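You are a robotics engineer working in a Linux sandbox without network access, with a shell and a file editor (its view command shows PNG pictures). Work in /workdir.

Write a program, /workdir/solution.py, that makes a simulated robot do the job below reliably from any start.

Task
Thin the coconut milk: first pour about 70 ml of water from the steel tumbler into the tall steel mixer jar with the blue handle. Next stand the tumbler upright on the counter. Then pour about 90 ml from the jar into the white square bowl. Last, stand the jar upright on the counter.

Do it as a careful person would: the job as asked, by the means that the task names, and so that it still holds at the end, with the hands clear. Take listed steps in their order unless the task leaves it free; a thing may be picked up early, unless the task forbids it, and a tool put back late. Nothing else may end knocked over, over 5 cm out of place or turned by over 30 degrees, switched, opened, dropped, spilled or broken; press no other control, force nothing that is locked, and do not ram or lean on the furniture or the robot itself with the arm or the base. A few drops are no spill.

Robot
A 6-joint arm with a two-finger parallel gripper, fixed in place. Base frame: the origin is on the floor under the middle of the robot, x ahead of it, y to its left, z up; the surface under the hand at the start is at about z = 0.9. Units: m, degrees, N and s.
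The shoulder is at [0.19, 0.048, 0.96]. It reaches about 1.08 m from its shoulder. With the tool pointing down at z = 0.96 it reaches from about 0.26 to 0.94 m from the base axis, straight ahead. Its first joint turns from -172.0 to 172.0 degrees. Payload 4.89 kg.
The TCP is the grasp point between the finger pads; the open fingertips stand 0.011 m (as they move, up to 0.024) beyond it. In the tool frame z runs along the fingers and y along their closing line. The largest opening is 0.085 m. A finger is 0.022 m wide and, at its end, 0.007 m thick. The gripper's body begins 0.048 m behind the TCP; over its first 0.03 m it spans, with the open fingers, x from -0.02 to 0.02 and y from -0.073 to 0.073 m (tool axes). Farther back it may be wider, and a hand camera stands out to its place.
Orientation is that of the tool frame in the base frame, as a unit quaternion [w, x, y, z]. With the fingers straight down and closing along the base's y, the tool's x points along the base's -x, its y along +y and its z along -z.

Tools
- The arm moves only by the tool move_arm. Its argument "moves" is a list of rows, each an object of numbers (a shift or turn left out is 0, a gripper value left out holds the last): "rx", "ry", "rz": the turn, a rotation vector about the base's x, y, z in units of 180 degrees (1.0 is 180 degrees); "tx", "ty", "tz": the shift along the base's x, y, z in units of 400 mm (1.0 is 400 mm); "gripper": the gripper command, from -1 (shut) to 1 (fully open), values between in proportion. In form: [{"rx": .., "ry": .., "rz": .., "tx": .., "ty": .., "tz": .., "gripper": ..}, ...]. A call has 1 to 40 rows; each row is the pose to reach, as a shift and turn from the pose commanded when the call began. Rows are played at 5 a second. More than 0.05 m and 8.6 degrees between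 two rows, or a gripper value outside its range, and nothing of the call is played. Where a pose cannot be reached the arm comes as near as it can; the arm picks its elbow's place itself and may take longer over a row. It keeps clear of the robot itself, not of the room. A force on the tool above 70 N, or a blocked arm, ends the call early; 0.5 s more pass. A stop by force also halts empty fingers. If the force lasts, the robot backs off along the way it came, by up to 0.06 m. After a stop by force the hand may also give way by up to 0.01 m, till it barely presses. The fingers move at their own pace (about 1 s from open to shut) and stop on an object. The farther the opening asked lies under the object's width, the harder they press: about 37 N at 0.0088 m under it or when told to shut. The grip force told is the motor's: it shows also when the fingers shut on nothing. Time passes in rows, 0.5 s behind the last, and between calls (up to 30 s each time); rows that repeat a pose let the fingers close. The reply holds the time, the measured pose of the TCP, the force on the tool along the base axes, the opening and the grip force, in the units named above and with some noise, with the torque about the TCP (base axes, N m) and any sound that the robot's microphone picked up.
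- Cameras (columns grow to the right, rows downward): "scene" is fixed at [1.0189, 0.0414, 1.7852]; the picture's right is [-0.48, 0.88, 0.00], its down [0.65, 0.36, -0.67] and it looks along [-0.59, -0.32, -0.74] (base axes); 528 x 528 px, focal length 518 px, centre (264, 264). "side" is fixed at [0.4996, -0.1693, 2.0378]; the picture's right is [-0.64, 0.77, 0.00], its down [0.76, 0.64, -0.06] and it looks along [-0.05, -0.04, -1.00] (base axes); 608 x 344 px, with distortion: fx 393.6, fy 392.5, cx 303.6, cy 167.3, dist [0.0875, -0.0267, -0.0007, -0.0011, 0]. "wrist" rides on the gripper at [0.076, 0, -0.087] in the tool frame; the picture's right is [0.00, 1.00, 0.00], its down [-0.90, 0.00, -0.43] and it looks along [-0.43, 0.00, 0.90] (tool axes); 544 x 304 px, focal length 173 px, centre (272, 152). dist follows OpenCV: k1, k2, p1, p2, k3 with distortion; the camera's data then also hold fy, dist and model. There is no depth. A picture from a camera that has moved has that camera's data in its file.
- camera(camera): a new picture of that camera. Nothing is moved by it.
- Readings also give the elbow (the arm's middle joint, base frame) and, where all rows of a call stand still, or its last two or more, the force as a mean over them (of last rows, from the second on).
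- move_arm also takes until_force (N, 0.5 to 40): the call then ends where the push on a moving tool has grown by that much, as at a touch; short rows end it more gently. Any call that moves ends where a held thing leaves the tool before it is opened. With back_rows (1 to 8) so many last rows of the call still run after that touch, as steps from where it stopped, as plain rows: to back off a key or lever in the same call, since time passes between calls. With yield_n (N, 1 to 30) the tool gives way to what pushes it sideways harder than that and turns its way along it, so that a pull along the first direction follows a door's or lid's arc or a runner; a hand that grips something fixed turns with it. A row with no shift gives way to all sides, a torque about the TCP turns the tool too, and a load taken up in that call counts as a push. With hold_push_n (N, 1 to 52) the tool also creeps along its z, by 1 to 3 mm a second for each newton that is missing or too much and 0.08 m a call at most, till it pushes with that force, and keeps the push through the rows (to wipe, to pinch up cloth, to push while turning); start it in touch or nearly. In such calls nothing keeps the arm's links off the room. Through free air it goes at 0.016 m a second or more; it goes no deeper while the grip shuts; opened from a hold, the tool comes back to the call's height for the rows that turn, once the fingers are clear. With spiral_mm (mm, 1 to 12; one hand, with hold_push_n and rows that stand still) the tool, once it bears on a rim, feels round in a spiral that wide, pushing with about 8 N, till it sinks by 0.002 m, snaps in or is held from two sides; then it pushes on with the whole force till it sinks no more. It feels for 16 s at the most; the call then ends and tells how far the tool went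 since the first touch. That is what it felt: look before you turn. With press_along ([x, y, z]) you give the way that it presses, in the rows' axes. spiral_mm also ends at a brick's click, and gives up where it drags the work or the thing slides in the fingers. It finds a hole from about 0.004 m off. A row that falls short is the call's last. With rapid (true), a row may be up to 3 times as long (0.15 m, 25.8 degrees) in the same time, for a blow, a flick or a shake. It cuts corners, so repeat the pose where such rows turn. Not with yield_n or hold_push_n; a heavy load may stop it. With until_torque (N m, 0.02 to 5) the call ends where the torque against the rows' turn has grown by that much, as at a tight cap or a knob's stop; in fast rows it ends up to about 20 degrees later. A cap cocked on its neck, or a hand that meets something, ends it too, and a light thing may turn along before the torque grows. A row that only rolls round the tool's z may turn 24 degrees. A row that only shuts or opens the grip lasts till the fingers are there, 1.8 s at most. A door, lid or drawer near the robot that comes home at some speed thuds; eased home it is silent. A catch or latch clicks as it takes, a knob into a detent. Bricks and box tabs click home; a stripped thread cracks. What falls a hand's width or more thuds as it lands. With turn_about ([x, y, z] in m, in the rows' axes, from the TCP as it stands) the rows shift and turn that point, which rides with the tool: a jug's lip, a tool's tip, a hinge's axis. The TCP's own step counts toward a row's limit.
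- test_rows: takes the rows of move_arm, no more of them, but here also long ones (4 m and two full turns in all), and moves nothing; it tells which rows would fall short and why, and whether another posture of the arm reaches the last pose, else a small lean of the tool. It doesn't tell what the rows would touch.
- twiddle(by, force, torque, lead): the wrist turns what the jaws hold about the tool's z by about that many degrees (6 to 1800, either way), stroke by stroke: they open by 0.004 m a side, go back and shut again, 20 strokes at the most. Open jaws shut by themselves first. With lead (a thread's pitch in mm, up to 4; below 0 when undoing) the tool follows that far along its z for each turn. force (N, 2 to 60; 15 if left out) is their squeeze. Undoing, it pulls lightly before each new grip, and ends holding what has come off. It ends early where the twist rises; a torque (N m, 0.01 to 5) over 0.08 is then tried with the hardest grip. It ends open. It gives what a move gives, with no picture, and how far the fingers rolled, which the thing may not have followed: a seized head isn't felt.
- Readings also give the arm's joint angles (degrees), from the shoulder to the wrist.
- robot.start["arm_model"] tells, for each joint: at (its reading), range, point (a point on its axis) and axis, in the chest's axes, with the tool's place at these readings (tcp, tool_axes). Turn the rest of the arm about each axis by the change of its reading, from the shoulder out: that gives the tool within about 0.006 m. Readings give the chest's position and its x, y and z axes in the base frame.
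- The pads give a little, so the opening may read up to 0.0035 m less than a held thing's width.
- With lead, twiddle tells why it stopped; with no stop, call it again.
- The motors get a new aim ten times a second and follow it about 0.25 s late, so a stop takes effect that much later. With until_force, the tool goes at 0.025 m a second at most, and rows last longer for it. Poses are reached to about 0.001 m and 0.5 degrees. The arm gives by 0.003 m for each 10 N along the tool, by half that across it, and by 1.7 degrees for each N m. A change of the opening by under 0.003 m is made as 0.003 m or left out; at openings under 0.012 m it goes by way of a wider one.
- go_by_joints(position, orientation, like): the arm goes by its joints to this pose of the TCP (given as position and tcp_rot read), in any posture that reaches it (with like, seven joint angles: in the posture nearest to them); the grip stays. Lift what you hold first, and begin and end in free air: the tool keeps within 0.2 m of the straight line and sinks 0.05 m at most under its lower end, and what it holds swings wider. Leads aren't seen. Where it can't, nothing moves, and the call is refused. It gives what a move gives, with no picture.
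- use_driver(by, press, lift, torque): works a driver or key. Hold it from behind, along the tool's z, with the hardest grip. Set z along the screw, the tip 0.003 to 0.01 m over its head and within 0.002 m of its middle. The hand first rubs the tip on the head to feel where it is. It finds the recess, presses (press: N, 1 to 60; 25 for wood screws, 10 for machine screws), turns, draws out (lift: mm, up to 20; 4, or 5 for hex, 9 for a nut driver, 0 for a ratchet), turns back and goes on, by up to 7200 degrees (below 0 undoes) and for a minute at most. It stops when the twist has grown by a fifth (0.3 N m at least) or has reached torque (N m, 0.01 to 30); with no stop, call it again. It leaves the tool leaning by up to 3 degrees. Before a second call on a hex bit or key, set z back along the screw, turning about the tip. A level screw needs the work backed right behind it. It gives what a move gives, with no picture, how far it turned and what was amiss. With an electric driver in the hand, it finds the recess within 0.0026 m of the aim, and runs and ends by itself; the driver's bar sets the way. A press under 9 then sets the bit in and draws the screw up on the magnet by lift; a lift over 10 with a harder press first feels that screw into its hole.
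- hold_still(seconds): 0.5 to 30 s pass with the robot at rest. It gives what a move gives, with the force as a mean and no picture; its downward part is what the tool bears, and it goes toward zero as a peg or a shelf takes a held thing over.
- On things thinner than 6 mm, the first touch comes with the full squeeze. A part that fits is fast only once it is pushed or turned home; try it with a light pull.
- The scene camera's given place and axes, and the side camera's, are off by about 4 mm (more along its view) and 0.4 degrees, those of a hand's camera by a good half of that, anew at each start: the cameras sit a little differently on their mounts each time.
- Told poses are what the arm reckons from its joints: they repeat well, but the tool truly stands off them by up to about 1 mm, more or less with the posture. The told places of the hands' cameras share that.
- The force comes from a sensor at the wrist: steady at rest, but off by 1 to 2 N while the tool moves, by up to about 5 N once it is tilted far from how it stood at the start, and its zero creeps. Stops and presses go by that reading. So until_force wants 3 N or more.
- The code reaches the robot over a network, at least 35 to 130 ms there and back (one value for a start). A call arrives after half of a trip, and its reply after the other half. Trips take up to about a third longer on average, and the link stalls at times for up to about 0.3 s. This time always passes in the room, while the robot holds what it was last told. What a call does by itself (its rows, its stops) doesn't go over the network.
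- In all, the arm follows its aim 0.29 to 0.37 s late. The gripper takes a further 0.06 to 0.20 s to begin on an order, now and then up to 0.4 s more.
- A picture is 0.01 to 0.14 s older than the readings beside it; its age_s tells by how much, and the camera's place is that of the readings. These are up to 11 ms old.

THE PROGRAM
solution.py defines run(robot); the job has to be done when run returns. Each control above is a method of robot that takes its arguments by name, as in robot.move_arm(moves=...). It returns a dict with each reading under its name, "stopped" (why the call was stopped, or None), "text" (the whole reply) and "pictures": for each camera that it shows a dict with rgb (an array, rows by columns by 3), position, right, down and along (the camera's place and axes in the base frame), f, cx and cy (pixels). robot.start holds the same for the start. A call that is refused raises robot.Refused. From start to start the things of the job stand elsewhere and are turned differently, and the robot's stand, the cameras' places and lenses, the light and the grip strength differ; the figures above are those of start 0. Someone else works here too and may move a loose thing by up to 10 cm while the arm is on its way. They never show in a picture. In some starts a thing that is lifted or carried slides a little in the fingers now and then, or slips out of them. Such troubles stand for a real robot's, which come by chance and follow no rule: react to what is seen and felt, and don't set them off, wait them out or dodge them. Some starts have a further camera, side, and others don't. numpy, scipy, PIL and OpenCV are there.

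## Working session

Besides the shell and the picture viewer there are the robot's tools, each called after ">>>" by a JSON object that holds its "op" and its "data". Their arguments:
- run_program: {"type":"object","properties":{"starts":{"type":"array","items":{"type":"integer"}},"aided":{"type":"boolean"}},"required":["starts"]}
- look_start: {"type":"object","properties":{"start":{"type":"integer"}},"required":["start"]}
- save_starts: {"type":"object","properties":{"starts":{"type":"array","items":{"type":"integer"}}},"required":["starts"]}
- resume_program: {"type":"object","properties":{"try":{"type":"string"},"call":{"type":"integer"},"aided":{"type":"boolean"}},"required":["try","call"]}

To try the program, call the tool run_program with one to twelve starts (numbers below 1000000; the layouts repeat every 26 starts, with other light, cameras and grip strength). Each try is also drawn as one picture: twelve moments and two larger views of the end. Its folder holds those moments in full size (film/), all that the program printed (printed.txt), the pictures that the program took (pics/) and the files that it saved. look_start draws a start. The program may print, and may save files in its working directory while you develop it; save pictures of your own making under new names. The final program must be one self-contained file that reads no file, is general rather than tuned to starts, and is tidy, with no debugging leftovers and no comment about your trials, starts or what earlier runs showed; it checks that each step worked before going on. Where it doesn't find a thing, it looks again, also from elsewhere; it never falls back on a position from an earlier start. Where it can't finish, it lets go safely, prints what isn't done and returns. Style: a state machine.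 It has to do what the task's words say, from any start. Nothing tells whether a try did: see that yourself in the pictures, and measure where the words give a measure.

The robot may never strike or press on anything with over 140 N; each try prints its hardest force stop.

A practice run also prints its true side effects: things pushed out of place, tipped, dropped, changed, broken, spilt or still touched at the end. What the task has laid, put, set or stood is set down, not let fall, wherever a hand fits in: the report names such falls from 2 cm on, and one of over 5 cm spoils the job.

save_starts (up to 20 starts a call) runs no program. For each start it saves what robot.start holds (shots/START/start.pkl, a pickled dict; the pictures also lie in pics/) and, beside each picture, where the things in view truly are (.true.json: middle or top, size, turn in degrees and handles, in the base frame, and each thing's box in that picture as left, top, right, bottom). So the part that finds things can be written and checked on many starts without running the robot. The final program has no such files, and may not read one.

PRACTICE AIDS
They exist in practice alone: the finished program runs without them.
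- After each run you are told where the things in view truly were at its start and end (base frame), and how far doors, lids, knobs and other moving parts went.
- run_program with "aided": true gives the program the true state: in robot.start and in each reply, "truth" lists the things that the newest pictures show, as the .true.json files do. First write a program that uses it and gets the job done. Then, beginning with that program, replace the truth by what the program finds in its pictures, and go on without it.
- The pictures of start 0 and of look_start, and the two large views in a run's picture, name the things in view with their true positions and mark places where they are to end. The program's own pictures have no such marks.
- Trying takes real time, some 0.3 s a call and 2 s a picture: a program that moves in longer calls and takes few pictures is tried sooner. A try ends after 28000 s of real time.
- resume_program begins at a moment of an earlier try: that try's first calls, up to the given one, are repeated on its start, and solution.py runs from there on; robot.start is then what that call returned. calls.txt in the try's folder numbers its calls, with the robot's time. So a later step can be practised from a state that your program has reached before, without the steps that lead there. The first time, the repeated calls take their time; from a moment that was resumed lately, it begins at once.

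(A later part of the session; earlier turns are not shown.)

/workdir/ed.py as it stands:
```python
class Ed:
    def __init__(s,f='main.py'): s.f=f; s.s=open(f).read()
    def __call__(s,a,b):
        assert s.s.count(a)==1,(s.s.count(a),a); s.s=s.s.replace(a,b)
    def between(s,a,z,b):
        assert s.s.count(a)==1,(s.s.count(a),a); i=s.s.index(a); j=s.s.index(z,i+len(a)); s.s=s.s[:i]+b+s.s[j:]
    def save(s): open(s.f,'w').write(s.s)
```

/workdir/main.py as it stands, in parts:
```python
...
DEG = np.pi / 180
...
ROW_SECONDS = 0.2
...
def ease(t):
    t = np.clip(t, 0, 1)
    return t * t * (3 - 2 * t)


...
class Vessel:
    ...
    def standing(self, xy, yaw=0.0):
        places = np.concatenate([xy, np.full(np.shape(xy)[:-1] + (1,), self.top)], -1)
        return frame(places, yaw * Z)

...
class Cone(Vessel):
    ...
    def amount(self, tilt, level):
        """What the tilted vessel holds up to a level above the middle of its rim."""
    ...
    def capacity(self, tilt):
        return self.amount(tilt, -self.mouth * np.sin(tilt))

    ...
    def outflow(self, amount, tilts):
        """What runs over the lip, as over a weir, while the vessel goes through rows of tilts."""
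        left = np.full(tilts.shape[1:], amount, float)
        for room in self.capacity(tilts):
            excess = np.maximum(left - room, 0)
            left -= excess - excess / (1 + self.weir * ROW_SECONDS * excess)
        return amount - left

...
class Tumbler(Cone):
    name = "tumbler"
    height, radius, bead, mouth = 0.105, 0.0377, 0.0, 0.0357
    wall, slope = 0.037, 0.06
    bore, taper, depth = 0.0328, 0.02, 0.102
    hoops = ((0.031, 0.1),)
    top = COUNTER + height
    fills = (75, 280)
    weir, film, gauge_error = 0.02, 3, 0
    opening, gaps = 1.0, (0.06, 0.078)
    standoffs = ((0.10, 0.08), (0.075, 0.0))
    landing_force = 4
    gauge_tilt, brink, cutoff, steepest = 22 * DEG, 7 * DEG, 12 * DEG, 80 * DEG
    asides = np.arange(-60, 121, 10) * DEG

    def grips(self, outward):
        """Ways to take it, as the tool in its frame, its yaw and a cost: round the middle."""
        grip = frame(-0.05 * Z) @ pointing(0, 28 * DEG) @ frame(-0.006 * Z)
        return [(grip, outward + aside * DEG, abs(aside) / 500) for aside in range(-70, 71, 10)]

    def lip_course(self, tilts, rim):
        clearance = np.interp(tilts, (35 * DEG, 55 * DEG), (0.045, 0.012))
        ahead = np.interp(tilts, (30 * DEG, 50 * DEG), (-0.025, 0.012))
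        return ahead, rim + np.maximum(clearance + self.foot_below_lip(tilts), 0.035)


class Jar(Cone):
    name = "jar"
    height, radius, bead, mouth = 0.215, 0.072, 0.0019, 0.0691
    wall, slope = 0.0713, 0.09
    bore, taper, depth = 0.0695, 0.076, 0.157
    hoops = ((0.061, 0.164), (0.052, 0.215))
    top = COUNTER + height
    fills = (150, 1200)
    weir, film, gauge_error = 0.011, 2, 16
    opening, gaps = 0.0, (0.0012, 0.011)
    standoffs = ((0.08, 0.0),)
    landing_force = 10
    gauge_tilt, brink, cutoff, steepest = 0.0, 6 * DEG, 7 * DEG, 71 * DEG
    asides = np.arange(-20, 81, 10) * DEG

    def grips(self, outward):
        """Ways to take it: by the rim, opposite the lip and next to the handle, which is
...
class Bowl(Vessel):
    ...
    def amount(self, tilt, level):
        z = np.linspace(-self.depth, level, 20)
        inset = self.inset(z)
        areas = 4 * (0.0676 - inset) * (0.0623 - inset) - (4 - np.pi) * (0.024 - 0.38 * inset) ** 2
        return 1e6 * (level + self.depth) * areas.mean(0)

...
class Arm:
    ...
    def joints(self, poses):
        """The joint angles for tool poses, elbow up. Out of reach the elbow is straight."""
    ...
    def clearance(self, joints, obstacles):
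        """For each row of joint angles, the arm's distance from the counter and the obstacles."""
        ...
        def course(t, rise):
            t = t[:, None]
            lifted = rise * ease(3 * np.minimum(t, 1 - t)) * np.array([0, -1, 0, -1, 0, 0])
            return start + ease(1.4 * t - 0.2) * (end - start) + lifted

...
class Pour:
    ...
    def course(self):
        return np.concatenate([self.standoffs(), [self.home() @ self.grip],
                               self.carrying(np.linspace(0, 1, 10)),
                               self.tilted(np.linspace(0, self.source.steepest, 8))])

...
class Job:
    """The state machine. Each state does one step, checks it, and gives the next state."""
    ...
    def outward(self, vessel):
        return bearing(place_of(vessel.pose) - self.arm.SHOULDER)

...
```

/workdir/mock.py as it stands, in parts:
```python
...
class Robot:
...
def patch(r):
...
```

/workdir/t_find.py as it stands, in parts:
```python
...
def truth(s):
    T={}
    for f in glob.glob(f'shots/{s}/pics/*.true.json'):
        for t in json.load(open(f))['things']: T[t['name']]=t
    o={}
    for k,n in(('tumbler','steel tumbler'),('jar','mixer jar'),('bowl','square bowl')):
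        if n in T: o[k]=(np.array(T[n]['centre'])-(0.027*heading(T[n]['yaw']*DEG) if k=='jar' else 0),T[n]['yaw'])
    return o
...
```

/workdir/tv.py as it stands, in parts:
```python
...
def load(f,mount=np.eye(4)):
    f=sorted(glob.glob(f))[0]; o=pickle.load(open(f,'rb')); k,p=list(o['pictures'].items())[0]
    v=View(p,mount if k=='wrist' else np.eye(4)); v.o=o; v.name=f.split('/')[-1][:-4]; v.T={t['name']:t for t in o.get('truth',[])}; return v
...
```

```bash
cd /workdir && cat dev/hooks.py; cat build.py; for s in 9 0; do echo == $s; cat runs/013_start$s/log.txt; cat runs/013_start$s/printed.txt; done; ls runs/013_start9
```

```text
# ================================================================ DEV HOOKS
import pickle, time
np.set_printoptions(precision=4, suppress=True, linewidth=200)
CAL = __CAL__
LOG = []
G = {"n": 0, "state": "start", "job": None}


def log(*a):
    j = G["job"]
    with open("log.txt", "a") as f:
        f.write("%6.1f %-14s " % (j.arm.reading["time_s"] if j else 0, G["state"]) + " ".join(str(x) for x in a) + "\n")


def wrap(cls, name):
    def deco(fn):
        orig = getattr(cls, name)
        def w(*a, **k):
            return fn(orig, *a, **k)
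        w.__name__ = name
        setattr(cls, name, w)
    return deco


@wrap(Eyes, "view")
def _(orig, s, camera="wrist"):
    o = s.robot.camera(camera=camera)
    j = G["job"]
    G["n"] += 1
    p = j.pours[0] if j.pours else None
    o.update(reading={k: v for k, v in j.arm.reading.items() if k != "pictures"}, tool=j.arm.pose, mount=s.mount,
             vessels={v.name: v.pose for v in j.vessels},
             pour=p and {k: (v.name if isinstance(v, Vessel) else v) for k, v in vars(p).items()})
    pickle.dump(o, open("p%03d_%s_%s.pkl" % (G["n"], G["state"], camera), "wb"))
    picture = o["pictures"][camera]
    v = View(picture, s.mount) if camera == "wrist" else View(picture)
    v.n = G["n"]
    return v


@wrap(Eyes, "sight")
def _(orig, s, vessel, view):
    r = orig(s, vessel, view)
    sup = view.match(vessel.pose, vessel.outline(view.eye_in(vessel.pose)), 0.8)
    log("#%d sight" % view.n, vessel.name, "moved", r and round(r * 1e3, 1), "sup %.2f" % sup, place_of(vessel.pose), "mount", 1e3 * place_of(s.mount), turn_of(s.mount) / DEG)
    return r


@wrap(View, "follow")
def _(orig, s, vessel, pose, grip):
    sup, p = orig(s, vessel, pose, grip)
    d = between(pose, p)
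    r = G["job"].arm.reading
    log("#%d follow sup %.2f" % (s.n, sup), "d", (1e3 * place_of(d)).round(1), (turn_of(d) / DEG).round(2), "tilt %.2f" % (np.arccos(min(p[2, 2], 1)) / DEG), "gap", r["finger_gap"], r["finger_force"], "F", r["contact_force"])
    return sup, p


@wrap(View, "shore_support")
def _(orig, s, vessel, pose, amounts):
    r = orig(s, vessel, pose, amounts)
    log("#%d shore %s %.1f ml sup %.2f" % (s.n, vessel.name, amounts[r.argmax()], r.max()))
    return r


@wrap(View, "misses")
def _(orig, s, vessel, held, held_pose):
    rim = transform(vessel.pose, vessel.rim(96))
    behind = held.hides(s.eye_in(held_pose), transform(np.linalg.inv(held_pose), rim[:, 0]))
    free = s.shows(rim[:, 0]) & ~behind
    shifts = frame(np.mgrid[-8:9, -8:9, 0:1].reshape(3, -1).T / 1000)
    m = s.match(shifts, rim[free], 0.8) if free.any() else np.zeros(1)
    log("#%d misses free %.2f sup %.2f" % (s.n, free.mean(), m.max()), place_of(shifts[m.argmax()]))
    return orig(s, vessel, held, held_pose)


@wrap(Eyes, "search")
def _(orig, s, vessel, views, area):
    r = orig(s, vessel, views, area)
    log("search", vessel.name, [(round(m, 2), place_of(p)[:2].round(3).tolist()) for m, p in r[:4]])
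    return r


@wrap(Pour, "schedule")
def _(orig, s):
    t = orig(s)
    log("schedule content %.1f missing %.1f" % (s.content, s.missing()), "from %.1f peak %.2f end %.1f brim %.1f" % (s.tilt / DEG, t.max() / DEG, t[-1] / DEG, s.source.brimming_tilt(s.content) / DEG))
    return t


def weigh(j, tag, again):
    arm, src = j.arm, j.pour.source
    base = arm.pose
    arm.glide(frame((0.005 if src is j.tumbler else 0.011) * Z) @ base)
    arm.wait(1.5)
    arm.wait(1)
    a = arm.reading["mean force"][2]
    arm.set_fingers(src.opening)
    arm.wait(1)
    b = arm.reading["mean force"][2]
    print("WEIGH", src.name, tag, "%.1f g" % ((b - a) / 9.81e-3))
    log("WEIGH", src.name, tag, "%.1f g" % ((b - a) / 9.81e-3))
    if again:
        arm.glide(base)
        for _ in range(3):
            j.eyes.view()
        arm.set_fingers(-1.0)


for _name in ("survey inspect plan reach grasp lift carry aim measure tip check_amount bring_back set_down release "
              "check_standing check_bowl review retire recover give_up").split():
    if hasattr(Job, _name):
        def _state(orig, s, _name=_name):
            G["state"], G["job"] = _name, s
            t0 = time.process_time()
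            try:
                r = orig(s)
            except Trouble as e:
                log("TROUBLE", e)
                raise
            p = s.pours[0] if s.pours else None
            extra = ""
            if _name == "plan":
                extra = "az %.0f yaw %.0f" % (p.azimuth / DEG, p.yaw / DEG)
            if _name in ("measure", "tip", "check_bowl"):
                extra = "full %.1f model %.1f poured %.1f" % (p.full, p.content, p.poured)
                if _name != "tip":
                    print(_name, p.source.name, extra)
            if _name == "set_down":
                extra = "landed dz %.1f F %s" % (1e3 * ((s.arm.pose @ np.linalg.inv(p.grip))[2, 3] - p.source.top), s.arm.reading["contact_force"])
            log("done cpu %.1f" % (time.process_time() - t0), extra)
            for k in range(CAL if _name in ("grasp", "set_down") else 0):
                weigh(s, _name, True)
            return r
        wrap(Job, _name)(_state)
import sys
cal=sys.argv[1] if len(sys.argv)>1 else '0'
extra=''.join(open(f).read() for f in sys.argv[2:])
open('solution.py','w').write(open('main.py').read()+open('dev/hooks.py').read().replace('__CAL__',cal)+extra)
== 9
   0.0 survey         search tumbler [(1.94, [0.385, -0.598]), (1.93, [0.385, -0.598]), (1.92, [0.385, -0.598]), (0.48, [0.622, -0.808])]
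   0.0 survey         search jar [(1.21, [0.523, -0.354]), (1.19, [0.523, -0.354]), (0.21, [0.998, -0.637]), (0.15, [0.832, -0.321])]
   0.0 survey         search bowl [(1.83, [0.739, -0.13]), (1.82, [0.739, -0.13]), (1.46, [0.738, -0.131]), (1.18, [0.746, -0.135])]
   0.0 survey         done cpu 3.2 
   6.2 inspect        #1 sight jar moved 3.6 sup 0.98 [ 0.5217 -0.3573  1.115 ] mount [ 0.0015 -1.148   4.8564] [0. 0. 0.]
  10.2 inspect        #2 sight tumbler moved 6.4 sup 1.05 [ 0.3827 -0.6037  1.005 ] mount [ 0.1473 -0.5078  2.935 ] [0. 0. 0.]
  10.2 inspect        done cpu 0.7 
  10.2 plan           done cpu 0.4 az -18 yaw -32
  23.4 reach          #3 sight tumbler moved 0.8 sup 0.82 [ 0.3829 -0.603   1.005 ] mount [0.6646 0.0652 3.1235] [0. 0. 0.]
  25.7 reach          #4 sight tumbler moved 0.9 sup 0.69 [ 0.3836 -0.6034  1.005 ] mount [ 0.7857 -0.2676  2.6916] [0. 0. 0.]
  27.8 reach          #5 sight tumbler moved 0.5 sup 0.55 [ 0.3838 -0.604   1.005 ] mount [ 0.8533 -0.4536  2.4501] [0. 0. 0.]
  27.8 reach          done cpu 1.3 
  30.3 grasp          done cpu 0.0 
  33.8 lift           #6 follow sup 0.76 d [ 1.3 -0.1 -1.4] [-0.21  0.07  0.  ] tilt 0.23 gap 0.0688 20.6 F [-2.9, -0.2, -1.0]
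  33.8 lift           done cpu 0.4 
  37.7 carry          #7 follow sup 0.70 d [0.1 0.5 0.5] [0.05 0.04 0.  ] tilt 0.07 gap 0.0688 20.4 F [-2.5, -1.8, -2.0]
  37.7 carry          done cpu 0.3 
  43.2 measure        #8 follow sup 0.72 d [ 0.2 -0.1  0.1] [-0.26  0.17  0.  ] tilt 22.18 gap 0.0688 20.6 F [-0.5, -1.7, -2.0]
  43.2 measure        #8 shore tumbler 161.5 ml sup 0.87
  43.2 measure        #9 shore tumbler 161.5 ml sup 0.87
  43.2 measure        #10 shore tumbler 161.5 ml sup 0.87
  43.2 measure        done cpu 0.7 full 161.5 model 161.5 poured 0.0
  43.2 aim            search jar [(0.78, [0.523, -0.354]), (0.78, [0.523, -0.354]), (0.56, [0.522, -0.35])]
  47.5 aim            #13 follow sup 0.73 d [ 0.5  0.4 -0.7] [ 0.46 -0.35  0.  ] tilt 47.18 gap 0.0688 20.5 F [-0.3, -0.3, -2.0]
  47.5 aim            #13 misses free 0.48 sup 1.03 [0.    0.001 0.   ]
  47.5 aim            done cpu 0.9 
  47.5 tip            schedule content 161.5 missing 70.0 from 47.5 peak 68.44 end 53.8 brim 54.5
  55.7 tip            #14 follow sup 0.81 d [ 0.6 -0.3  0.5] [-0.18  0.21  0.  ] tilt 54.03 gap 0.0688 20.4 F [-0.2, -0.2, -1.6]
  55.7 tip            done cpu 0.4 full 161.5 model 87.3 poured 0.0
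  62.1 measure        #15 follow sup 0.72 d [-0.7 -0.4 -0.4] [-0.3   0.09 -0.  ] tilt 22.09 gap 0.0688 20.3 F [-0.7, -0.9, -0.7]
  62.1 measure        #15 shore tumbler 95.0 ml sup 0.78
  62.1 measure        #16 shore tumbler 94.5 ml sup 0.80
  62.1 measure        #17 shore tumbler 94.5 ml sup 0.79
  62.1 measure        done cpu 0.7 full 161.5 model 87.3 poured 64.0
  69.0 bring_back     done cpu 0.0 
  69.0 set_down       #18 follow sup 0.76 d [-0.9 -0.1 -0.1] [ 0.35 -0.58  0.  ] tilt 0.68 gap 0.0688 20.1 F [-1.6, 0.3, -0.6]
  75.1 set_down       done cpu 0.5 landed dz -1.5 F [-2.9, -0.7, 2.3]
  80.1 release        done cpu 0.0 
  80.1 check_standing #19 sight tumbler moved 1.2 sup 0.82 [ 0.3827 -0.6034  1.005 ] mount [ 0.8197 -0.3648  2.5682] [0. 0. 0.]
  80.1 check_standing done cpu 0.5 
  80.1 review         done cpu 0.0 
  87.7 inspect        #20 sight bowl moved 3.9 sup 0.82 [ 0.7411 -0.133   0.958 ] mount [ 0.8419 -0.3133  2.4656] [0. 0. 0.]
  87.7 inspect        done cpu 0.4 
  87.7 plan           done cpu 0.2 az 409 yaw 319
  93.6 reach          #21 sight jar moved 3.3 sup 0.55 [ 0.52   -0.3544  1.115 ] mount [ 1.7345 -0.2772  2.6356] [0. 0. 0.]
  95.6 reach          #22 sight jar moved 0.4 sup 0.33 [ 0.5201 -0.3548  1.115 ] mount [ 1.7739 -0.1518  2.4176] [0. 0. 0.]
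  95.6 reach          done cpu 0.7 
  97.9 grasp          done cpu 0.0 
 101.3 lift           #23 follow sup 0.38 d [ 0.3  3.8 -4.6] [-1.04  2.1   0.  ] tilt 2.35 gap 0.0048 19.5 F [0.2, 0.7, -13.3]
 101.3 lift           done cpu 0.3 
 106.9 carry          #24 follow sup 0.33 d [ 0.   0.5 -0.7] [ 0.39  0.64 -0.  ] tilt 0.75 gap 0.0052 20.5 F [0.0, -1.1, -11.8]
 106.9 carry          done cpu 0.5 
 110.0 measure        #25 follow sup 0.33 d [ 0.2 -0.2 -0.3] [-0.05  0.22 -0.  ] tilt 0.92 gap 0.0052 19.8 F [0.6, -0.6, -12.6]
 110.0 measure        #25 shore jar 511.5 ml sup 0.55
 110.0 measure        #26 shore jar 511.5 ml sup 0.54
 110.0 measure        #27 shore jar 511.5 ml sup 0.55
 110.0 measure        done cpu 1.4 full 511.5 model 511.5 poured 0.0
 110.0 aim            search bowl [(0.65, [0.741, -0.13]), (0.23, [0.648, -0.141]), (0.18, [0.738, -0.116]), (0.12, [0.823, -0.157])]
 117.7 aim            #30 follow sup 0.43 d [0.1 0.8 4. ] [-1.42 -3.53 -0.4 ] tilt 51.73 gap 0.0044 19.0 F [-0.5, 4.7, -14.5]
 117.7 aim            #30 misses free 0.08 sup 0.71 [-0.001 -0.002  0.   ]
 117.7 aim            done cpu 1.0 
 117.7 tip            schedule content 511.5 missing 90.0 from 55.2 peak 65.28 end 57.2 brim 61.2
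 126.8 tip            #31 follow sup 0.41 d [-0.7  0.8 -1.1] [-0.2   0.47 -0.  ] tilt 57.71 gap 0.0044 18.6 F [0.5, 5.6, -13.0]
 126.8 tip            done cpu 0.6 full 511.5 model 406.4 poured 0.0
 135.5 measure        #32 follow sup 0.33 d [-1.  -0.9 -1.2] [-1.19  1.54  0.  ] tilt 1.95 gap 0.0052 19.8 F [-0.2, 0.2, -10.7]
 135.5 measure        #32 shore jar 408.0 ml sup 0.57
 135.5 measure        #33 shore jar 408.5 ml sup 0.58
 135.5 measure        #34 shore jar 408.5 ml sup 0.58
 135.5 measure        done cpu 0.7 full 511.5 model 406.4 poured 101.0
 142.3 bring_back     done cpu 0.0 
 142.3 set_down       #35 follow sup 0.39 d [ 1.6 -1.5 -1.1] [-0.41  0.47 -0.  ] tilt 0.63 gap 0.0052 19.5 F [1.2, -1.4, -10.9]
 146.0 set_down       done cpu 0.4 landed dz -1.4 F [0.0, -0.9, -8.8]
 149.3 release        done cpu 0.0 
 149.3 check_standing #36 sight jar moved 1.7 sup 0.53 [ 0.5202 -0.3532  1.115 ] mount [ 1.7305 -0.2546  2.6189] [0. 0. 0.]
 149.3 check_standing done cpu 0.3 
 153.2 check_bowl     #37 sight bowl moved 1.4 sup 0.97 [ 0.7421 -0.1341  0.958 ] mount [ 1.7377 -0.2247  2.5356] [0. 0. 0.]
 153.2 check_bowl     #37 shore bowl 92.0 ml sup 0.95
 153.2 check_bowl     done cpu 0.4 full 504.8 model 406.4 poured 94.2
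 153.2 review         done cpu 0.0 
 158.8 retire         done cpu 0.0 
measure tumbler full 161.5 model 161.5 poured 0.0
measure tumbler full 161.5 model 87.3 poured 64.0
Poured about 64 ml from the tumbler into the jar; the tumbler stands upright.
measure jar full 511.5 model 511.5 poured 0.0
measure jar full 511.5 model 406.4 poured 101.0
check_bowl jar full 504.8 model 406.4 poured 94.2
Poured about 94 ml from the jar into the bowl; the jar stands upright.
== 0
   0.0 survey         search tumbler [(1.44, [0.483, -0.555]), (1.44, [0.483, -0.555]), (1.44, [0.483, -0.555]), (0.65, [0.638, -0.146])]
   0.0 survey         search jar [(1.23, [0.449, -0.235]), (1.23, [0.449, -0.235]), (1.23, [0.449, -0.235]), (0.22, [0.921, -0.241])]
   0.0 survey         search bowl [(1.29, [0.745, -0.128]), (1.28, [0.745, -0.128]), (0.69, [0.745, -0.135]), (0.39, [0.646, -0.144])]
   0.0 survey         done cpu 3.5 
   6.2 inspect        #1 sight jar moved 6.1 sup 0.55 [ 0.4545 -0.2361  1.115 ] mount [-0.0004 -0.2554  1.0754] [0. 0. 0.]
   9.8 inspect        #2 sight tumbler moved 4.9 sup 0.71 [ 0.4874 -0.5573  1.005 ] mount [-0.0243  0.3431 -0.9458] [0. 0. 0.]
   9.8 inspect        done cpu 0.8 
   9.8 plan           done cpu 0.3 az 19 yaw 17
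  20.6 reach          #3 sight tumbler moved 2.5 sup 0.58 [ 0.4857 -0.5555  1.005 ] mount [2.145  0.0044 0.1682] [0. 0. 0.]
  22.9 reach          #4 sight tumbler moved 3.4 sup 0.47 [ 0.489  -0.5545  1.005 ] mount [ 2.1357 -0.5575 -0.7161] [0. 0. 0.]
  25.0 reach          #5 sight tumbler moved 1.4 sup 0.32 [ 0.4904 -0.5547  1.005 ] mount [ 2.1277 -1.0361 -1.4711] [0. 0. 0.]
  25.0 reach          done cpu 1.2 
  27.2 grasp          done cpu 0.0 
  30.7 lift           #6 follow sup 0.60 d [ 0.9  0.1 -3.9] [ 0.54 -0.12 -0.  ] tilt 0.55 gap 0.0694 35.3 F [-1.3, 1.1, -3.7]
  30.7 lift           done cpu 0.5 
  35.1 carry          #7 follow sup 0.57 d [0.4 0.2 0.6] [-0.04  0.01 -0.  ] tilt 0.04 gap 0.0694 35.0 F [-1.3, 0.3, -3.5]
  35.1 carry          done cpu 0.3 
  40.7 measure        #8 follow sup 0.55 d [ 0.1 -0.5 -0.3] [ 0.01 -0.49  0.  ] tilt 21.51 gap 0.0694 35.8 F [-0.6, 1.1, -2.8]
  40.7 measure        #8 shore tumbler 204.0 ml sup 0.78
  40.7 measure        #9 shore tumbler 204.0 ml sup 0.79
  40.7 measure        #10 shore tumbler 204.0 ml sup 0.79
  40.7 measure        done cpu 0.7 full 204.0 model 204.0 poured 0.0
  40.7 aim            search jar [(0.92, [0.45, -0.234]), (0.92, [0.45, -0.234]), (0.62, [0.46, -0.226]), (0.08, [0.424, -0.241])]
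  44.5 aim            #13 follow sup 0.60 d [ 0.7  0.8 -0.4] [-0.44  0.14  0.  ] tilt 38.83 gap 0.0694 35.2 F [-0.7, 0.7, -2.7]
  44.5 aim            #13 misses free 0.48 sup 0.96 [-0.003  0.003  0.   ]
  44.5 aim            done cpu 0.9 
  44.5 tip            schedule content 204.0 missing 70.0 from 38.7 peak 61.83 end 47.3 brim 45.7
  52.7 tip            #14 follow sup 0.60 d [ 0.5 -1.2 -0.1] [ 0.5  -0.07 -0.  ] tilt 47.27 gap 0.0694 35.5 F [-0.2, 0.6, -2.4]
  52.7 tip            done cpu 0.5 full 204.0 model 131.5 poured 0.0
  58.6 measure        #15 follow sup 0.55 d [-1.5  0.3  0.1] [0.25 0.13 0.  ] tilt 22.14 gap 0.0694 35.2 F [-1.1, 1.3, -2.2]
  58.6 measure        #15 shore tumbler 140.0 ml sup 0.72
  58.6 measure        #16 shore tumbler 141.0 ml sup 0.72
  58.6 measure        #17 shore tumbler 140.5 ml sup 0.71
  58.6 measure        done cpu 0.7 full 204.0 model 131.5 poured 60.5
  58.6 aim            search jar [(0.86, [0.45, -0.235]), (0.86, [0.45, -0.235]), (0.32, [0.458, -0.233]), (0.22, [0.454, -0.225])]
  63.4 aim            #20 follow sup 0.58 d [1.1 0.5 0.5] [-0.6  -0.05 -0.  ] tilt 52.23 gap 0.0694 34.6 F [-0.4, 0.3, -2.1]
  63.4 aim            #20 misses free 0.54 sup 0.88 [0.001 0.003 0.   ]
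  63.4 aim            done cpu 1.0 
  63.4 tip            schedule content 131.5 missing 9.5 from 52.3 peak 62.32 end 48.7 brim 59.3
  71.7 tip            #21 follow sup 0.58 d [-0.  -0.5  0.1] [ 0.11 -0.23  0.  ] tilt 48.46 gap 0.0694 35.3 F [-0.5, 1.2, -2.1]
  71.7 tip            done cpu 0.5 full 204.0 model 123.1 poured 60.5
  77.9 measure        #22 follow sup 0.56 d [-0.4 -0.5 -0.4] [ 0.45 -0.13 -0.  ] tilt 21.88 gap 0.0694 34.8 F [-1.4, 1.0, -1.8]
  77.9 measure        #22 shore tumbler 133.5 ml sup 0.78
  77.9 measure        #23 shore tumbler 133.5 ml sup 0.78
  77.9 measure        #24 shore tumbler 134.0 ml sup 0.76
  77.9 measure        done cpu 0.6 full 204.0 model 123.1 poured 67.5
  85.2 bring_back     done cpu 0.0 
  85.2 set_down       #25 follow sup 0.56 d [ 1.1 -0.   0.5] [ 0.7   1.09 -0.  ] tilt 1.29 gap 0.0687 33.5 F [-1.5, 0.9, -2.5]
  91.2 set_down       done cpu 0.4 landed dz -2.9 F [-0.8, 0.2, -0.4]
  96.4 release        done cpu 0.0 
  96.4 check_standing #26 sight tumbler moved 4.9 sup 0.59 [ 0.4857 -0.5558  1.005 ] mount [ 2.1155 -0.5652 -0.7479] [0. 0. 0.]
  96.4 check_standing done cpu 0.3 
  96.4 review         done cpu 0.0 
 101.1 inspect        #27 sight bowl moved 6.4 sup 0.58 [ 0.7401 -0.1327  0.958 ] mount [ 2.1058 -0.3267 -1.3579] [0. 0. 0.]
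 101.1 inspect        done cpu 0.3 
 101.1 plan           done cpu 0.1 az 49 yaw -41
 107.4 reach          #28 sight jar moved 4.2 sup 0.55 [ 0.4541 -0.2319  1.115 ] mount [ 2.7228  0.038  -1.5719] [0. 0. 0.]
 109.6 reach          #29 sight jar moved 1.3 sup 0.20 [ 0.4542 -0.2332  1.115 ] mount [ 2.782   0.3683 -2.2036] [0. 0. 0.]
 109.6 reach          done cpu 1.0 
 112.1 grasp          done cpu 0.0 
 115.6 lift           #30 follow sup 0.42 d [ 1.  -0.9 -6.5] [0.74 1.58 0.  ] tilt 1.74 gap 0.0048 35.4 F [-0.3, -0.1, -12.7]
 115.6 lift           done cpu 0.4 
 121.5 carry          #31 follow sup 0.38 d [-0.2  0.2  1.1] [-0.08 -0.15 -0.42] tilt 0.17 gap 0.0048 35.3 F [-1.2, 1.3, -11.5]
 121.5 carry          done cpu 0.4 
 124.5 measure        #32 follow sup 0.39 d [-0.6 -0.1  0.6] [-0.24  0.13 -0.42] tilt 0.32 gap 0.0048 35.1 F [0.0, 1.0, -11.9]
 124.5 measure        #32 shore jar 509.0 ml sup 0.42
 124.5 measure        #33 shore jar 507.5 ml sup 0.42
 124.5 measure        #34 shore jar 508.5 ml sup 0.42
 124.5 measure        done cpu 1.3 full 508.5 model 508.5 poured 0.0
 124.5 aim            search bowl [(1.04, [0.744, -0.128]), (0.99, [0.745, -0.128]), (0.72, [0.745, -0.128]), (0.41, [0.651, -0.144])]
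 132.3 aim            #37 follow sup 0.51 d [ 1.  -0.9  1.7] [ 0.63 -1.77 -0.  ] tilt 53.56 gap 0.0048 34.9 F [-1.3, -2.6, -12.9]
 132.3 aim            #37 misses free 0.14 sup 0.51 [-0.002 -0.007  0.   ]
 132.3 aim            done cpu 1.3 
 132.3 tip            schedule content 508.5 missing 90.0 from 55.3 peak 65.39 end 57.3 brim 61.3
 140.8 tip            #38 follow sup 0.51 d [ 0.3 -0.2 -0.4] [-0.01  0.46 -0.  ] tilt 57.80 gap 0.0048 35.2 F [-1.3, -2.7, -12.5]
 140.8 tip            done cpu 0.5 full 508.5 model 403.6 poured 0.0
 149.4 measure        #39 follow sup 0.39 d [-1.1  0.3 -2.1] [ 0.81  1.14 -0.37] tilt 1.40 gap 0.0051 35.0 F [0.0, 0.6, -10.8]
 149.4 measure        #39 shore jar 406.5 ml sup 0.57
 149.4 measure        #40 shore jar 407.0 ml sup 0.54
 149.4 measure        #41 shore jar 408.0 ml sup 0.54
 149.4 measure        done cpu 0.6 full 508.5 model 403.6 poured 99.5
 155.4 bring_back     done cpu 0.0 
 155.4 set_down       #42 follow sup 0.41 d [ 0.7 -0.3 -0.2] [-0.13 -0.16  0.4 ] tilt 0.21 gap 0.0051 35.6 F [-0.1, 0.2, -11.3]
 159.2 set_down       done cpu 0.3 landed dz -3.4 F [-0.4, 0.3, -7.8]
 162.7 release        done cpu 0.0 
 162.7 check_standing #43 sight jar moved 0.9 sup 0.67 [ 0.4533 -0.2329  1.115 ] mount [ 2.7885  0.3971 -2.2557] [0. 0. 0.]
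 162.7 check_standing done cpu 0.4 
 166.6 check_bowl     #44 sight bowl moved 1.3 sup 0.48 [ 0.7402 -0.134   0.958 ] mount [ 2.7504  0.4774 -2.4803] [0. 0. 0.]
 166.6 check_bowl     #44 shore bowl 95.5 ml sup 0.62
 166.6 check_bowl     done cpu 0.5 full 505.5 model 403.6 poured 96.5
 166.6 review         done cpu 0.0 
 174.2 retire         done cpu 0.0 
measure tumbler full 204.0 model 204.0 poured 0.0
measure tumbler full 204.0 model 131.5 poured 60.5
measure tumbler full 204.0 model 123.1 poured 67.5
Poured about 68 ml from the tumbler into the jar; the tumbler stands upright.
measure jar full 508.5 model 508.5 poured 0.0
measure jar full 508.5 model 403.6 poured 99.5
check_bowl jar full 505.5 model 403.6 poured 96.5
Poured about 96 ml from the jar into the bowl; the jar stands upright.
calls.txt
film
film.png
log.txt
p001_inspect_wrist.pkl
p002_inspect_wrist.pkl
p003_reach_wrist.pkl
p004_reach_wrist.pkl
p005_reach_wrist.pkl
p006_lift_wrist.pkl
p007_carry_wrist.pkl
p008_measure_wrist.pkl
p009_measure_wrist.pkl
p010_measure_wrist.pkl
p011_aim_scene.pkl
p012_aim_side.pkl
p013_aim_wrist.pkl
p014_tip_wrist.pkl
p015_measure_wrist.pkl
p016_measure_wrist.pkl
p017_measure_wrist.pkl
p018_set_down_wrist.pkl
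p019_check_standing_wrist.pkl
p020_inspect_wrist.pkl
p021_reach_wrist.pkl
p022_reach_wrist.pkl
p023_lift_wrist.pkl
p024_carry_wrist.pkl
p025_measure_wrist.pkl
p026_measure_wrist.pkl
p027_measure_wrist.pkl
p028_aim_scene.pkl
p029_aim_side.pkl
p030_aim_wrist.pkl
p031_tip_wrist.pkl
p032_measure_wrist.pkl
p033_measure_wrist.pkl
p034_measure_wrist.pkl
p035_set_down_wrist.pkl
p036_check_standing_wrist.pkl
p037_check_bowl_wrist.pkl
pics
printed.txt
solution.py
```

View /workdir/runs/013_start9/film.png

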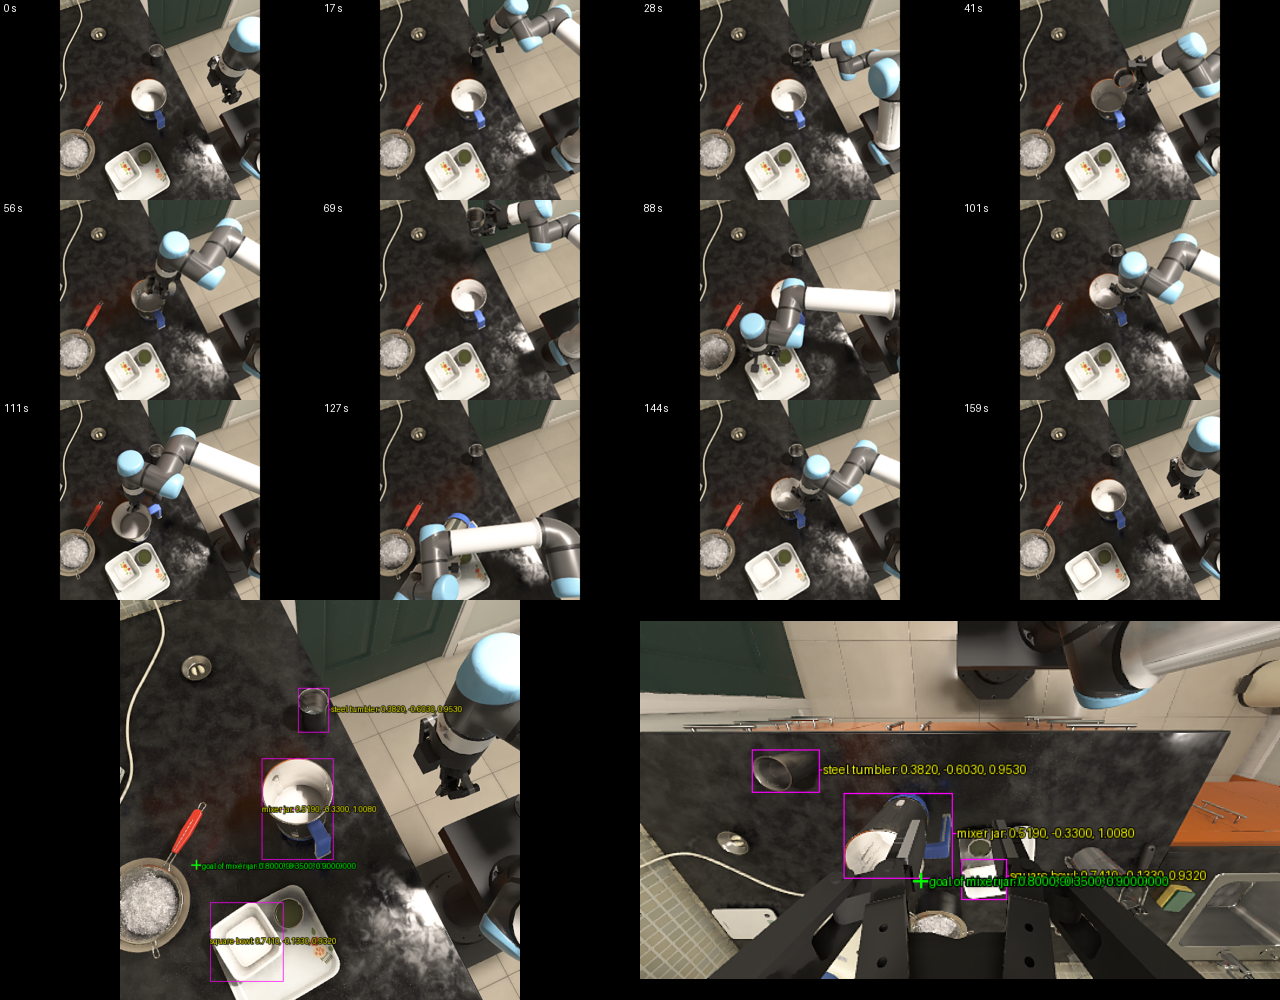

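```bash
cd /workdir && cat > c11.py <<'E'
from main import *
def sched(a,p,e):
    s=ROW_SECONDS*np.arange(1,37)
    up=a+(p-a)*ease((s/5)**0.7)
    return (up+(e-p)*ease((s-5.8)/1.4))*DEG
T=[(161.5,47.5,68.44,53.8,0.23,94.5),(204,38.7,61.83,47.3,0,140.5),(140.5,52.3,62.32,48.7,-0.2,133.5)]
t=Tumbler()
for w in (0.006,0.008,0.012,0.02,0.04):
  for off in (0,-0.5,-1,-1.5,-2,-2.5,-3):
    t.weir=w
    print(w,off,[round(c-float(t.outflow(c,sched(a,p,e)+(sw+off)*DEG))-l,1) for c,a,p,e,sw,l in T])
print([ (l,t.capacity(np.array(p*DEG))) for c,a,p,e,sw,l in T])
E
python3 c11.py; grep -h "schedule\|done cpu.*full" runs/012_start11/log.txt; cat runs/012_start11/printed.txt
```

```text
0.006 0 [11.9, 10.0, -1.2]
0.006 -0.5 [14.6, 13.0, 0.6]
0.006 -1 [17.4, 16.0, 2.2]
0.006 -1.5 [20.2, 18.9, 3.6]
0.006 -2 [22.9, 21.7, 4.8]
0.006 -2.5 [25.7, 24.6, 5.7]
0.006 -3 [28.4, 27.3, 6.4]
0.008 0 [6.4, 4.5, -3.0]
0.008 -0.5 [9.2, 7.6, -0.9]
0.008 -1 [12.1, 10.7, 1.0]
0.008 -1.5 [15.0, 13.7, 2.7]
0.008 -2 [17.9, 16.8, 4.2]
0.008 -2.5 [20.8, 19.8, 5.3]
0.008 -3 [23.7, 22.7, 6.2]
0.012 0 [-0.5, -2.4, -5.6]
0.012 -0.5 [2.5, 0.8, -3.1]
0.012 -1 [5.5, 4.0, -0.8]
0.012 -1.5 [8.4, 7.2, 1.3]
0.012 -2 [11.4, 10.4, 3.2]
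0.012 -2.5 [14.5, 13.5, 4.7]
0.012 -3 [17.5, 16.7, 5.9]
0.02 0 [-7.4, -9.5, -9.0]
0.02 -0.5 [-4.4, -6.2, -6.1]
0.02 -1 [-1.4, -2.9, -3.4]
0.02 -1.5 [1.7, 0.4, -0.8]
0.02 -2 [4.8, 3.7, 1.6]
0.02 -2.5 [7.8, 6.9, 3.6]
0.02 -3 [11.0, 10.2, 5.3]
0.04 0 [-13.8, -16.2, -13.1]
0.04 -0.5 [-10.8, -12.8, -9.9]
0.04 -1 [-7.8, -9.5, -6.8]
0.04 -1.5 [-4.7, -6.2, -3.7]
0.04 -2 [-1.6, -2.8, -0.8]
0.04 -2.5 [1.5, 0.5, 1.9]
0.04 -3 [4.6, 3.8, 4.2]
[(94.5, np.float64(72.50055715060466)), (140.5, np.float64(114.35547480877875)), (133.5, np.float64(111.10830538769602))]
  74.3 tip            schedule content 145.6 missing 70.0 from 45.2 peak 69.68 end 56.0 brim 57.1
 199.0 tip            schedule content 517.5 missing 90.0 from 53.8 peak 66.07 end 57.3 brim 61.5
WEIGH tumbler grasp 255.9 g
WEIGH tumbler grasp 242.6 g
measure tumbler content 145.6 poured 0.0
check_amount tumbler content 64.1 poured 81.5
WEIGH tumbler set_down 168.2 g
WEIGH tumbler set_down 181.4 g
Poured about 82 ml from the tumbler into the jar; the tumbler stands upright.
WEIGH jar grasp 1321.1 g
WEIGH jar grasp 1323.1 g
measure jar content 517.5 poured 0.0
check_amount jar content 411.0 poured 106.5
WEIGH jar set_down 1181.4 g
WEIGH jar set_down 1197.8 g
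The bowl shows 111 ml.
Poured about 106 ml from the jar into the bowl; the jar stands upright.
```

```bash
cd /workdir && cat > /tmp/e.py <<'E'
from ed import Ed
rep=Ed('main.py')
rep("return self.amount(tilt, -self.mouth * np.sin(tilt))","return self.amount(tilt, self.meniscus - self.mouth * np.sin(tilt))")
rep("weir, film, gauge_error = 0.02, 3, 0","weir, meniscus, film, gauge_error = 0.02, 0.0015, 3, 0")
rep("weir, film, gauge_error = 0.011, 2, 16","weir, meniscus, film, gauge_error = 0.011, 0.0003, 2, 16")
rep.save()
E
PYTHONPATH=. python3 /tmp/e.py; python3 c11.py | grep "^0.02 0 "; cat t_rand.py; cat mock.py; timeout 500 python3 t_rand.py 1 100 2>&1 | tail -30
```

```text
0.02 0 [0.6, -0.8, -1.7]
from mock import *
import io,contextlib
rng=np.random.default_rng(int(sys.argv[1])); bad=0; worst=[]
sts=[pickle.load(open(f'shots/{s}/start.pkl','rb')) for s in range(16)]
for i in range(int(sys.argv[2])):
    st=sts[i%16]
    while True:
        T=rng.uniform((0.33,-0.85),(0.68,-0.45)); J=rng.uniform((0.38,-0.52),(0.68,-0.05)); B=np.array([rng.choice([.741,.791,.841]),rng.choice([-.083,-.133,-.183])])
        if np.linalg.norm(T-J)>0.2 and np.linalg.norm(J-B)>0.27: break
    yaw=rng.uniform(-180,180)
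    world=dict(tumbler=Tumbler().standing(T,0.),jar=Jar().standing(J,yaw*DEG),bowl=Bowl().standing(B,-79*DEG))
    f=io.StringIO()
    with contextlib.redirect_stdout(f): r,info,cpu=dry(st,world)
    msg=[l for l in f.getvalue().split('\n') if l.startswith(('Set','Not')) and 'aim' not in l]
    st_=max([float(x.split()[-1]) for x in info] or [0])
    if msg or st_>3: bad+=1; print(i,T.round(2),J.round(2),B,round(yaw),info[:2],msg[:1])
print('bad',bad)
"""Dry run of the motion logic with cheated eyes."""
import sys,time,pickle,importlib
import main as M
from main import *
class Robot:
    class Refused(Exception): pass
    def __init__(s,start,world):
        s.start=dict(start); s.pose=frame(start['position'],Rotation.from_quat(np.roll(start['tcp_rot'],-1)).as_rotvec())
        s.w=world; s.gap=0.085; s.force=0; s.t=0; s.calls=0; s.held=None; s.log=[]; s.pics=0
    def reading(s,stopped=None):
        q=Rotation.from_matrix(s.pose[:3,:3]).as_quat()
        return dict(position=list(place_of(s.pose)),tcp_rot=list(np.roll(q,1)),finger_gap=s.gap,finger_force=s.force,stopped=stopped,time_s=s.t,contact_force=[0,0,0],moment=[0,0,0],**{'mean force':[0,0,0]})
    def move_arm(s,moves,**kw):
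        assert 1<=len(moves)<=40,len(moves)
        prev=base=s.pose; s.calls+=1
        for m in moves:
            p=frame(turn=np.pi*np.array([m['rx'],m['ry'],m['rz']]))@base; p[:3,3]=place_of(base)+0.4*np.array([m['tx'],m['ty'],m['tz']])
            d,a=apart(prev,p); k=3 if kw.get('rapid') else 1
            if d>0.05*k or a>8.6*DEG*k: raise s.Refused(f'row too long {d} {a/DEG}')
            prev=s.pose=p; s.t+=0.2; s.log.append(p)
            if s.held:
                s.w[s.held]=p@s.rel
                if 'until_force' in kw and s.w[s.held][2,3]<s.top: s.t+=.5; return s.reading('touch')
        g=moves[-1].get('gripper')
        if g is not None:
            s.gap=(g+1)*0.0425; s.force=0; s.held=None; s.t+=1
            if g<-0.9:
                for n,gap in(('tumbler',0.068),('jar',0.004)):
                    if np.linalg.norm(place_of(s.w[n])-place_of(p))<0.08: s.held=n; s.rel=between(p,s.w[n]); s.gap=gap; s.top=s.w[n][2,3]
                s.force=30
        s.t+=0.5; return s.reading()
    def hold_still(s,seconds): s.t+=seconds+.5; return s.reading()
    def camera(s,camera): s.t+=0.2; s.pics+=1; return {'pictures':{camera:None}}
    def test_rows(s,moves): return {'would fall short':'none'}
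def patch(r):
    class V:
        def __init__(s,*a): pass
        def follow(s,v,pose,grip): return 0.8,r.w[v.name]@frame(turn=(bearing((np.linalg.inv(r.w[v.name])@pose)[:3,0]))*Z)
        def shore_support(s,v,pose,am): 
            p=r.job.pour; c=p.content if (p.content and v is p.source) else dict(tumbler=160,jar=510,bowl=90)[v.name]
            return np.exp(-(am-c)**2/50)
        def misses(s,*a): return False
        def pinpoint(s,v,p): return 1,p
        def __getattr__(s,k): raise AttributeError(k)
    M.View=V
    M.Eyes.search=lambda s,v,views,area:[(1,frame(np.r_[np.random.uniform(-1,1,2)*0.01,0])@r.w[v.name])]
    def sight(s,v,view):
        d=spread_out(place_of(v.pose)-place_of(r.w[v.name])); v.pose=r.w[v.name].copy(); return d
    M.Eyes.sight=sight; M.Jar.find_handle=lambda s,v:True
def dry(start,world,verbose=False):
    r=Robot(start,world); patch(r); t0=time.process_time(); r.job=job=M.Job(r)
    info=[]
    pl=job.plan
    def plan():
        o=pl(); p=job.pour; info.append('%s az %4.0f turn %4.0f strain %.2f'%(p.source.name,(p.azimuth/DEG+180)%360-180,(p.azimuth-p.yaw)/DEG,job.arm.strain(p.course(),job.obstacles(but=p.source)))); return o
    plan.__name__='plan'; job.plan=plan
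    job.run(); return r,info,time.process_time()-t0
if __name__=='__main__':
    from t_find import truth
    import io,contextlib
    for s in map(int,sys.argv[1:]):
        st=pickle.load(open(f'shots/{s}/start.pkl','rb')); T=truth(s)
        world={v.name:v.standing(T[v.name][0][:2],T[v.name][1]*DEG) for v in (Tumbler(),Jar(),Bowl())}
        f=io.StringIO()
        with contextlib.redirect_stdout(f): r,info,cpu=dry(st,world)
        print(s,'t %.0f calls %d pics %d cpu %.1f'%(r.t,r.calls,r.pics,cpu),info,[l for l in f.getvalue().split('\n') if l.startswith(('Set','Not'))][:3])
23 [ 0.66 -0.84] [ 0.42 -0.35] [ 0.741 -0.083] 36 [] ["Setback in 'plan': the arm cannot bring the tumbler to the jar."]
26 [ 0.64 -0.72] [ 0.39 -0.13] [ 0.841 -0.083] -147 [] ["Setback in 'plan': the arm cannot bring the tumbler to the jar."]
27 [ 0.67 -0.55] [ 0.48 -0.46] [ 0.741 -0.133] -58 [] ["Setback in 'plan': the arm cannot bring the tumbler to the jar."]
28 [ 0.64 -0.68] [ 0.4  -0.08] [ 0.741 -0.133] -138 [] ["Setback in 'plan': the arm cannot bring the tumbler to the jar."]
30 [ 0.39 -0.84] [ 0.4  -0.07] [ 0.791 -0.133] 161 [] ["Setback in 'inspect': there is no clear way for the arm."]
59 [ 0.5  -0.66] [ 0.64 -0.46] [ 0.791 -0.133] 13 ['tumbler az   32 turn   18 strain 0.84', 'jar az   60 turn  182 strain 7.02'] []
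74 [ 0.53 -0.52] [ 0.45 -0.29] [ 0.841 -0.083] 5 ['tumbler az  -17 turn    1 strain 0.75', 'tumbler az  -17 turn    1 strain 0.75'] ["Setback in 'reach': there is no clear way for the arm."]
86 [ 0.47 -0.67] [ 0.66 -0.49] [ 0.741 -0.083] 170 ['tumbler az   31 turn   19 strain 3.76', 'jar az   43 turn   98 strain 0.14'] []
87 [ 0.65 -0.84] [ 0.38 -0.37] [ 0.841 -0.183] 105 [] ["Setback in 'plan': the arm cannot bring the tumbler to the jar."]
bad 9
```

```bash
cd /workdir && cat > t_why.py <<'E'
from mock import *
from collections import Counter
st=pickle.load(open('shots/0/start.pkl','rb'))
def why(T,J,B,yaw):
    world=dict(tumbler=Tumbler().standing(np.array(T),0.),jar=Jar().standing(np.array(J),yaw*DEG),bowl=Bowl().standing(np.array(B),-79*DEG))
    r=Robot(st,world); patch(r); job=M.Job(r)
    for v in job.vessels: v.pose=world[v.name]
    pour=job.pour; arm=job.arm
    obstacles=job.obstacles(but=pour.source); res=[]
    side=np.sign(job.outward(pour.target)-job.outward(job.tumbler))
    for grip,yw,cost in pour.source.grips(job.outward(pour.source)):
        for aside in side*pour.source.asides:
            swing=(job.outward(pour.target)+aside-yw+np.pi)%(2*np.pi)-np.pi
            pour.grip,pour.yaw,pour.azimuth=grip,yw,yw+swing
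            q=arm.joints(pour.course())
            room=np.minimum(q-arm.LOWEST,arm.HIGHEST-q)/(30*DEG)
            room=np.c_[room,arm.clearance(q,obstacles)/0.04]
            k=np.unravel_index(room.argmin(),room.shape)
            res.append((round(room.min(),2),round((yw-job.outward(pour.source))/DEG),round(aside/DEG),tuple(map(int,k))))
    print(T,J,sorted(res)[::-1][:6])
why([0.66,-0.84],[0.42,-0.35],[0.741,-0.083],36)
why([0.64,-0.72],[0.39,-0.13],[0.841,-0.083],-147)
why([0.67,-0.55],[0.48,-0.46],[0.741,-0.133],-58)
why([0.64,-0.68],[0.4,-0.08],[0.741,-0.133],-138)
E
python3 t_why.py; python3 - <<'E'
import sys; sys.path.insert(0,'/workdir')
from t_find import truth
import numpy as np
for s in range(16):
    T=truth(s); print(s,{k:(np.round(v[0][:2],3).tolist(),round(v[1])) for k,v in T.items()}, round(np.linalg.norm(T['tumbler'][0][:2]-T['jar'][0][:2]),3))
E
```

```text
[0.66, -0.84] [0.42, -0.35] [(np.float64(-1.45), 0, 120, (2, 6)), (np.float64(-1.45), 0, 110, (2, 6)), (np.float64(-1.45), 0, 100, (2, 6)), (np.float64(-1.45), 0, 90, (2, 6)), (np.float64(-1.45), 0, 80, (2, 6)), (np.float64(-1.45), 0, 70, (2, 6))]
[0.64, -0.72] [0.39, -0.13] [(np.float64(-0.43), 10, 120, (2, 6)), (np.float64(-0.43), 10, 110, (2, 6)), (np.float64(-0.43), 10, 100, (2, 6)), (np.float64(-0.43), 10, 90, (2, 6)), (np.float64(-0.43), 10, 80, (2, 6)), (np.float64(-0.43), 10, 70, (2, 6))]
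[0.67, -0.55] [0.48, -0.46] [(np.float64(-0.06), -70, 50, (7, 5)), (np.float64(-0.06), -70, 10, (2, 6)), (np.float64(-0.06), -70, -20, (2, 6)), (np.float64(-0.06), -70, -30, (2, 6)), (np.float64(-0.06), -70, -40, (2, 6)), (np.float64(-0.06), -70, -50, (2, 6))]
[0.64, -0.68] [0.4, -0.08] [(np.float64(-0.1), 0, 120, (2, 6)), (np.float64(-0.1), 0, 110, (2, 6)), (np.float64(-0.1), 0, 100, (2, 6)), (np.float64(-0.1), 0, 90, (2, 6)), (np.float64(-0.1), 0, 80, (2, 6)), (np.float64(-0.1), 0, 70, (2, 6))]
0 {'tumbler': ([0.487, -0.556], -9), 'jar': ([0.457, -0.234], -175), 'bowl': ([0.741, -0.133], -79)} 0.324
1 {'tumbler': ([0.57, -0.71], 50), 'jar': ([0.528, -0.388], -107), 'bowl': ([0.791, -0.133], -79)} 0.325
2 {'tumbler': ([0.559, -0.683], -61), 'jar': ([0.448, -0.19], 173), 'bowl': ([0.741, -0.133], -79)} 0.505
3 {'tumbler': ([0.56, -0.69], 32), 'jar': ([0.54, -0.376], 105), 'bowl': ([0.791, -0.133], -79)} 0.315
4 {'tumbler': ([0.547, -0.622], -70), 'jar': ([0.481, -0.096], -142), 'bowl': ([0.791, -0.083], -79)} 0.53
5 {'tumbler': ([0.423, -0.706], 38), 'jar': ([0.451, -0.094], -160), 'bowl': ([0.741, -0.083], -79)} 0.613
6 {'tumbler': ([0.581, -0.625], -23), 'jar': ([0.611, -0.436], 53), 'bowl': ([0.841, -0.083], -79)} 0.192
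7 {'tumbler': ([0.584, -0.513], -73), 'jar': ([0.423, -0.342], 0), 'bowl': ([0.741, -0.133], -78)} 0.235
8 {'tumbler': ([0.539, -0.632], 46), 'jar': ([0.503, -0.182], 125), 'bowl': ([0.791, -0.083], -79)} 0.451
9 {'tumbler': ([0.382, -0.602], 53), 'jar': ([0.52, -0.358], 94), 'bowl': ([0.741, -0.133], -79)} 0.28
10 {'tumbler': ([0.556, -0.673], -50), 'jar': ([0.605, -0.383], -41), 'bowl': ([0.841, -0.183], -79)} 0.294
11 {'tumbler': ([0.577, -0.578], 34), 'jar': ([0.466, -0.228], -89), 'bowl': ([0.741, -0.083], -79)} 0.367
12 {'tumbler': ([0.348, -0.563], 17), 'jar': ([0.467, -0.291], 99), 'bowl': ([0.741, -0.133], -79)} 0.297
13 {'tumbler': ([0.617, -0.794], -27), 'jar': ([0.555, -0.471], -1), 'bowl': ([0.791, -0.183], -79)} 0.329
14 {'tumbler': ([0.4, -0.626], 24), 'jar': ([0.454, -0.143], 101), 'bowl': ([0.741, -0.083], -79)} 0.487
15 {'tumbler': ([0.465, -0.65], 37), 'jar': ([0.449, -0.437], 114), 'bowl': ([0.791, -0.083], -79)} 0.214
```

```bash
cd /workdir && python3 build.py 0 && python3 mock.py 1 2 3 4
```

```text
1 t 141 calls 38 pics 37 cpu 0.6 ['tumbler az  -20 turn    5 strain 0.41', 'jar az   60 turn   32 strain 0.61'] []
2 t 149 calls 38 pics 37 cpu 0.5 ['tumbler az    4 turn   18 strain 1.00', 'jar az   49 turn  101 strain 0.20'] []
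3 t 140 calls 38 pics 37 cpu 0.5 ['tumbler az  -18 turn    6 strain 0.37', 'jar az   20 turn   50 strain 0.51'] []
4 t 144 calls 38 pics 37 cpu 0.5 ['tumbler az  -63 turn   39 strain 0.68', 'jar az   44 turn   51 strain 0.56'] []
```

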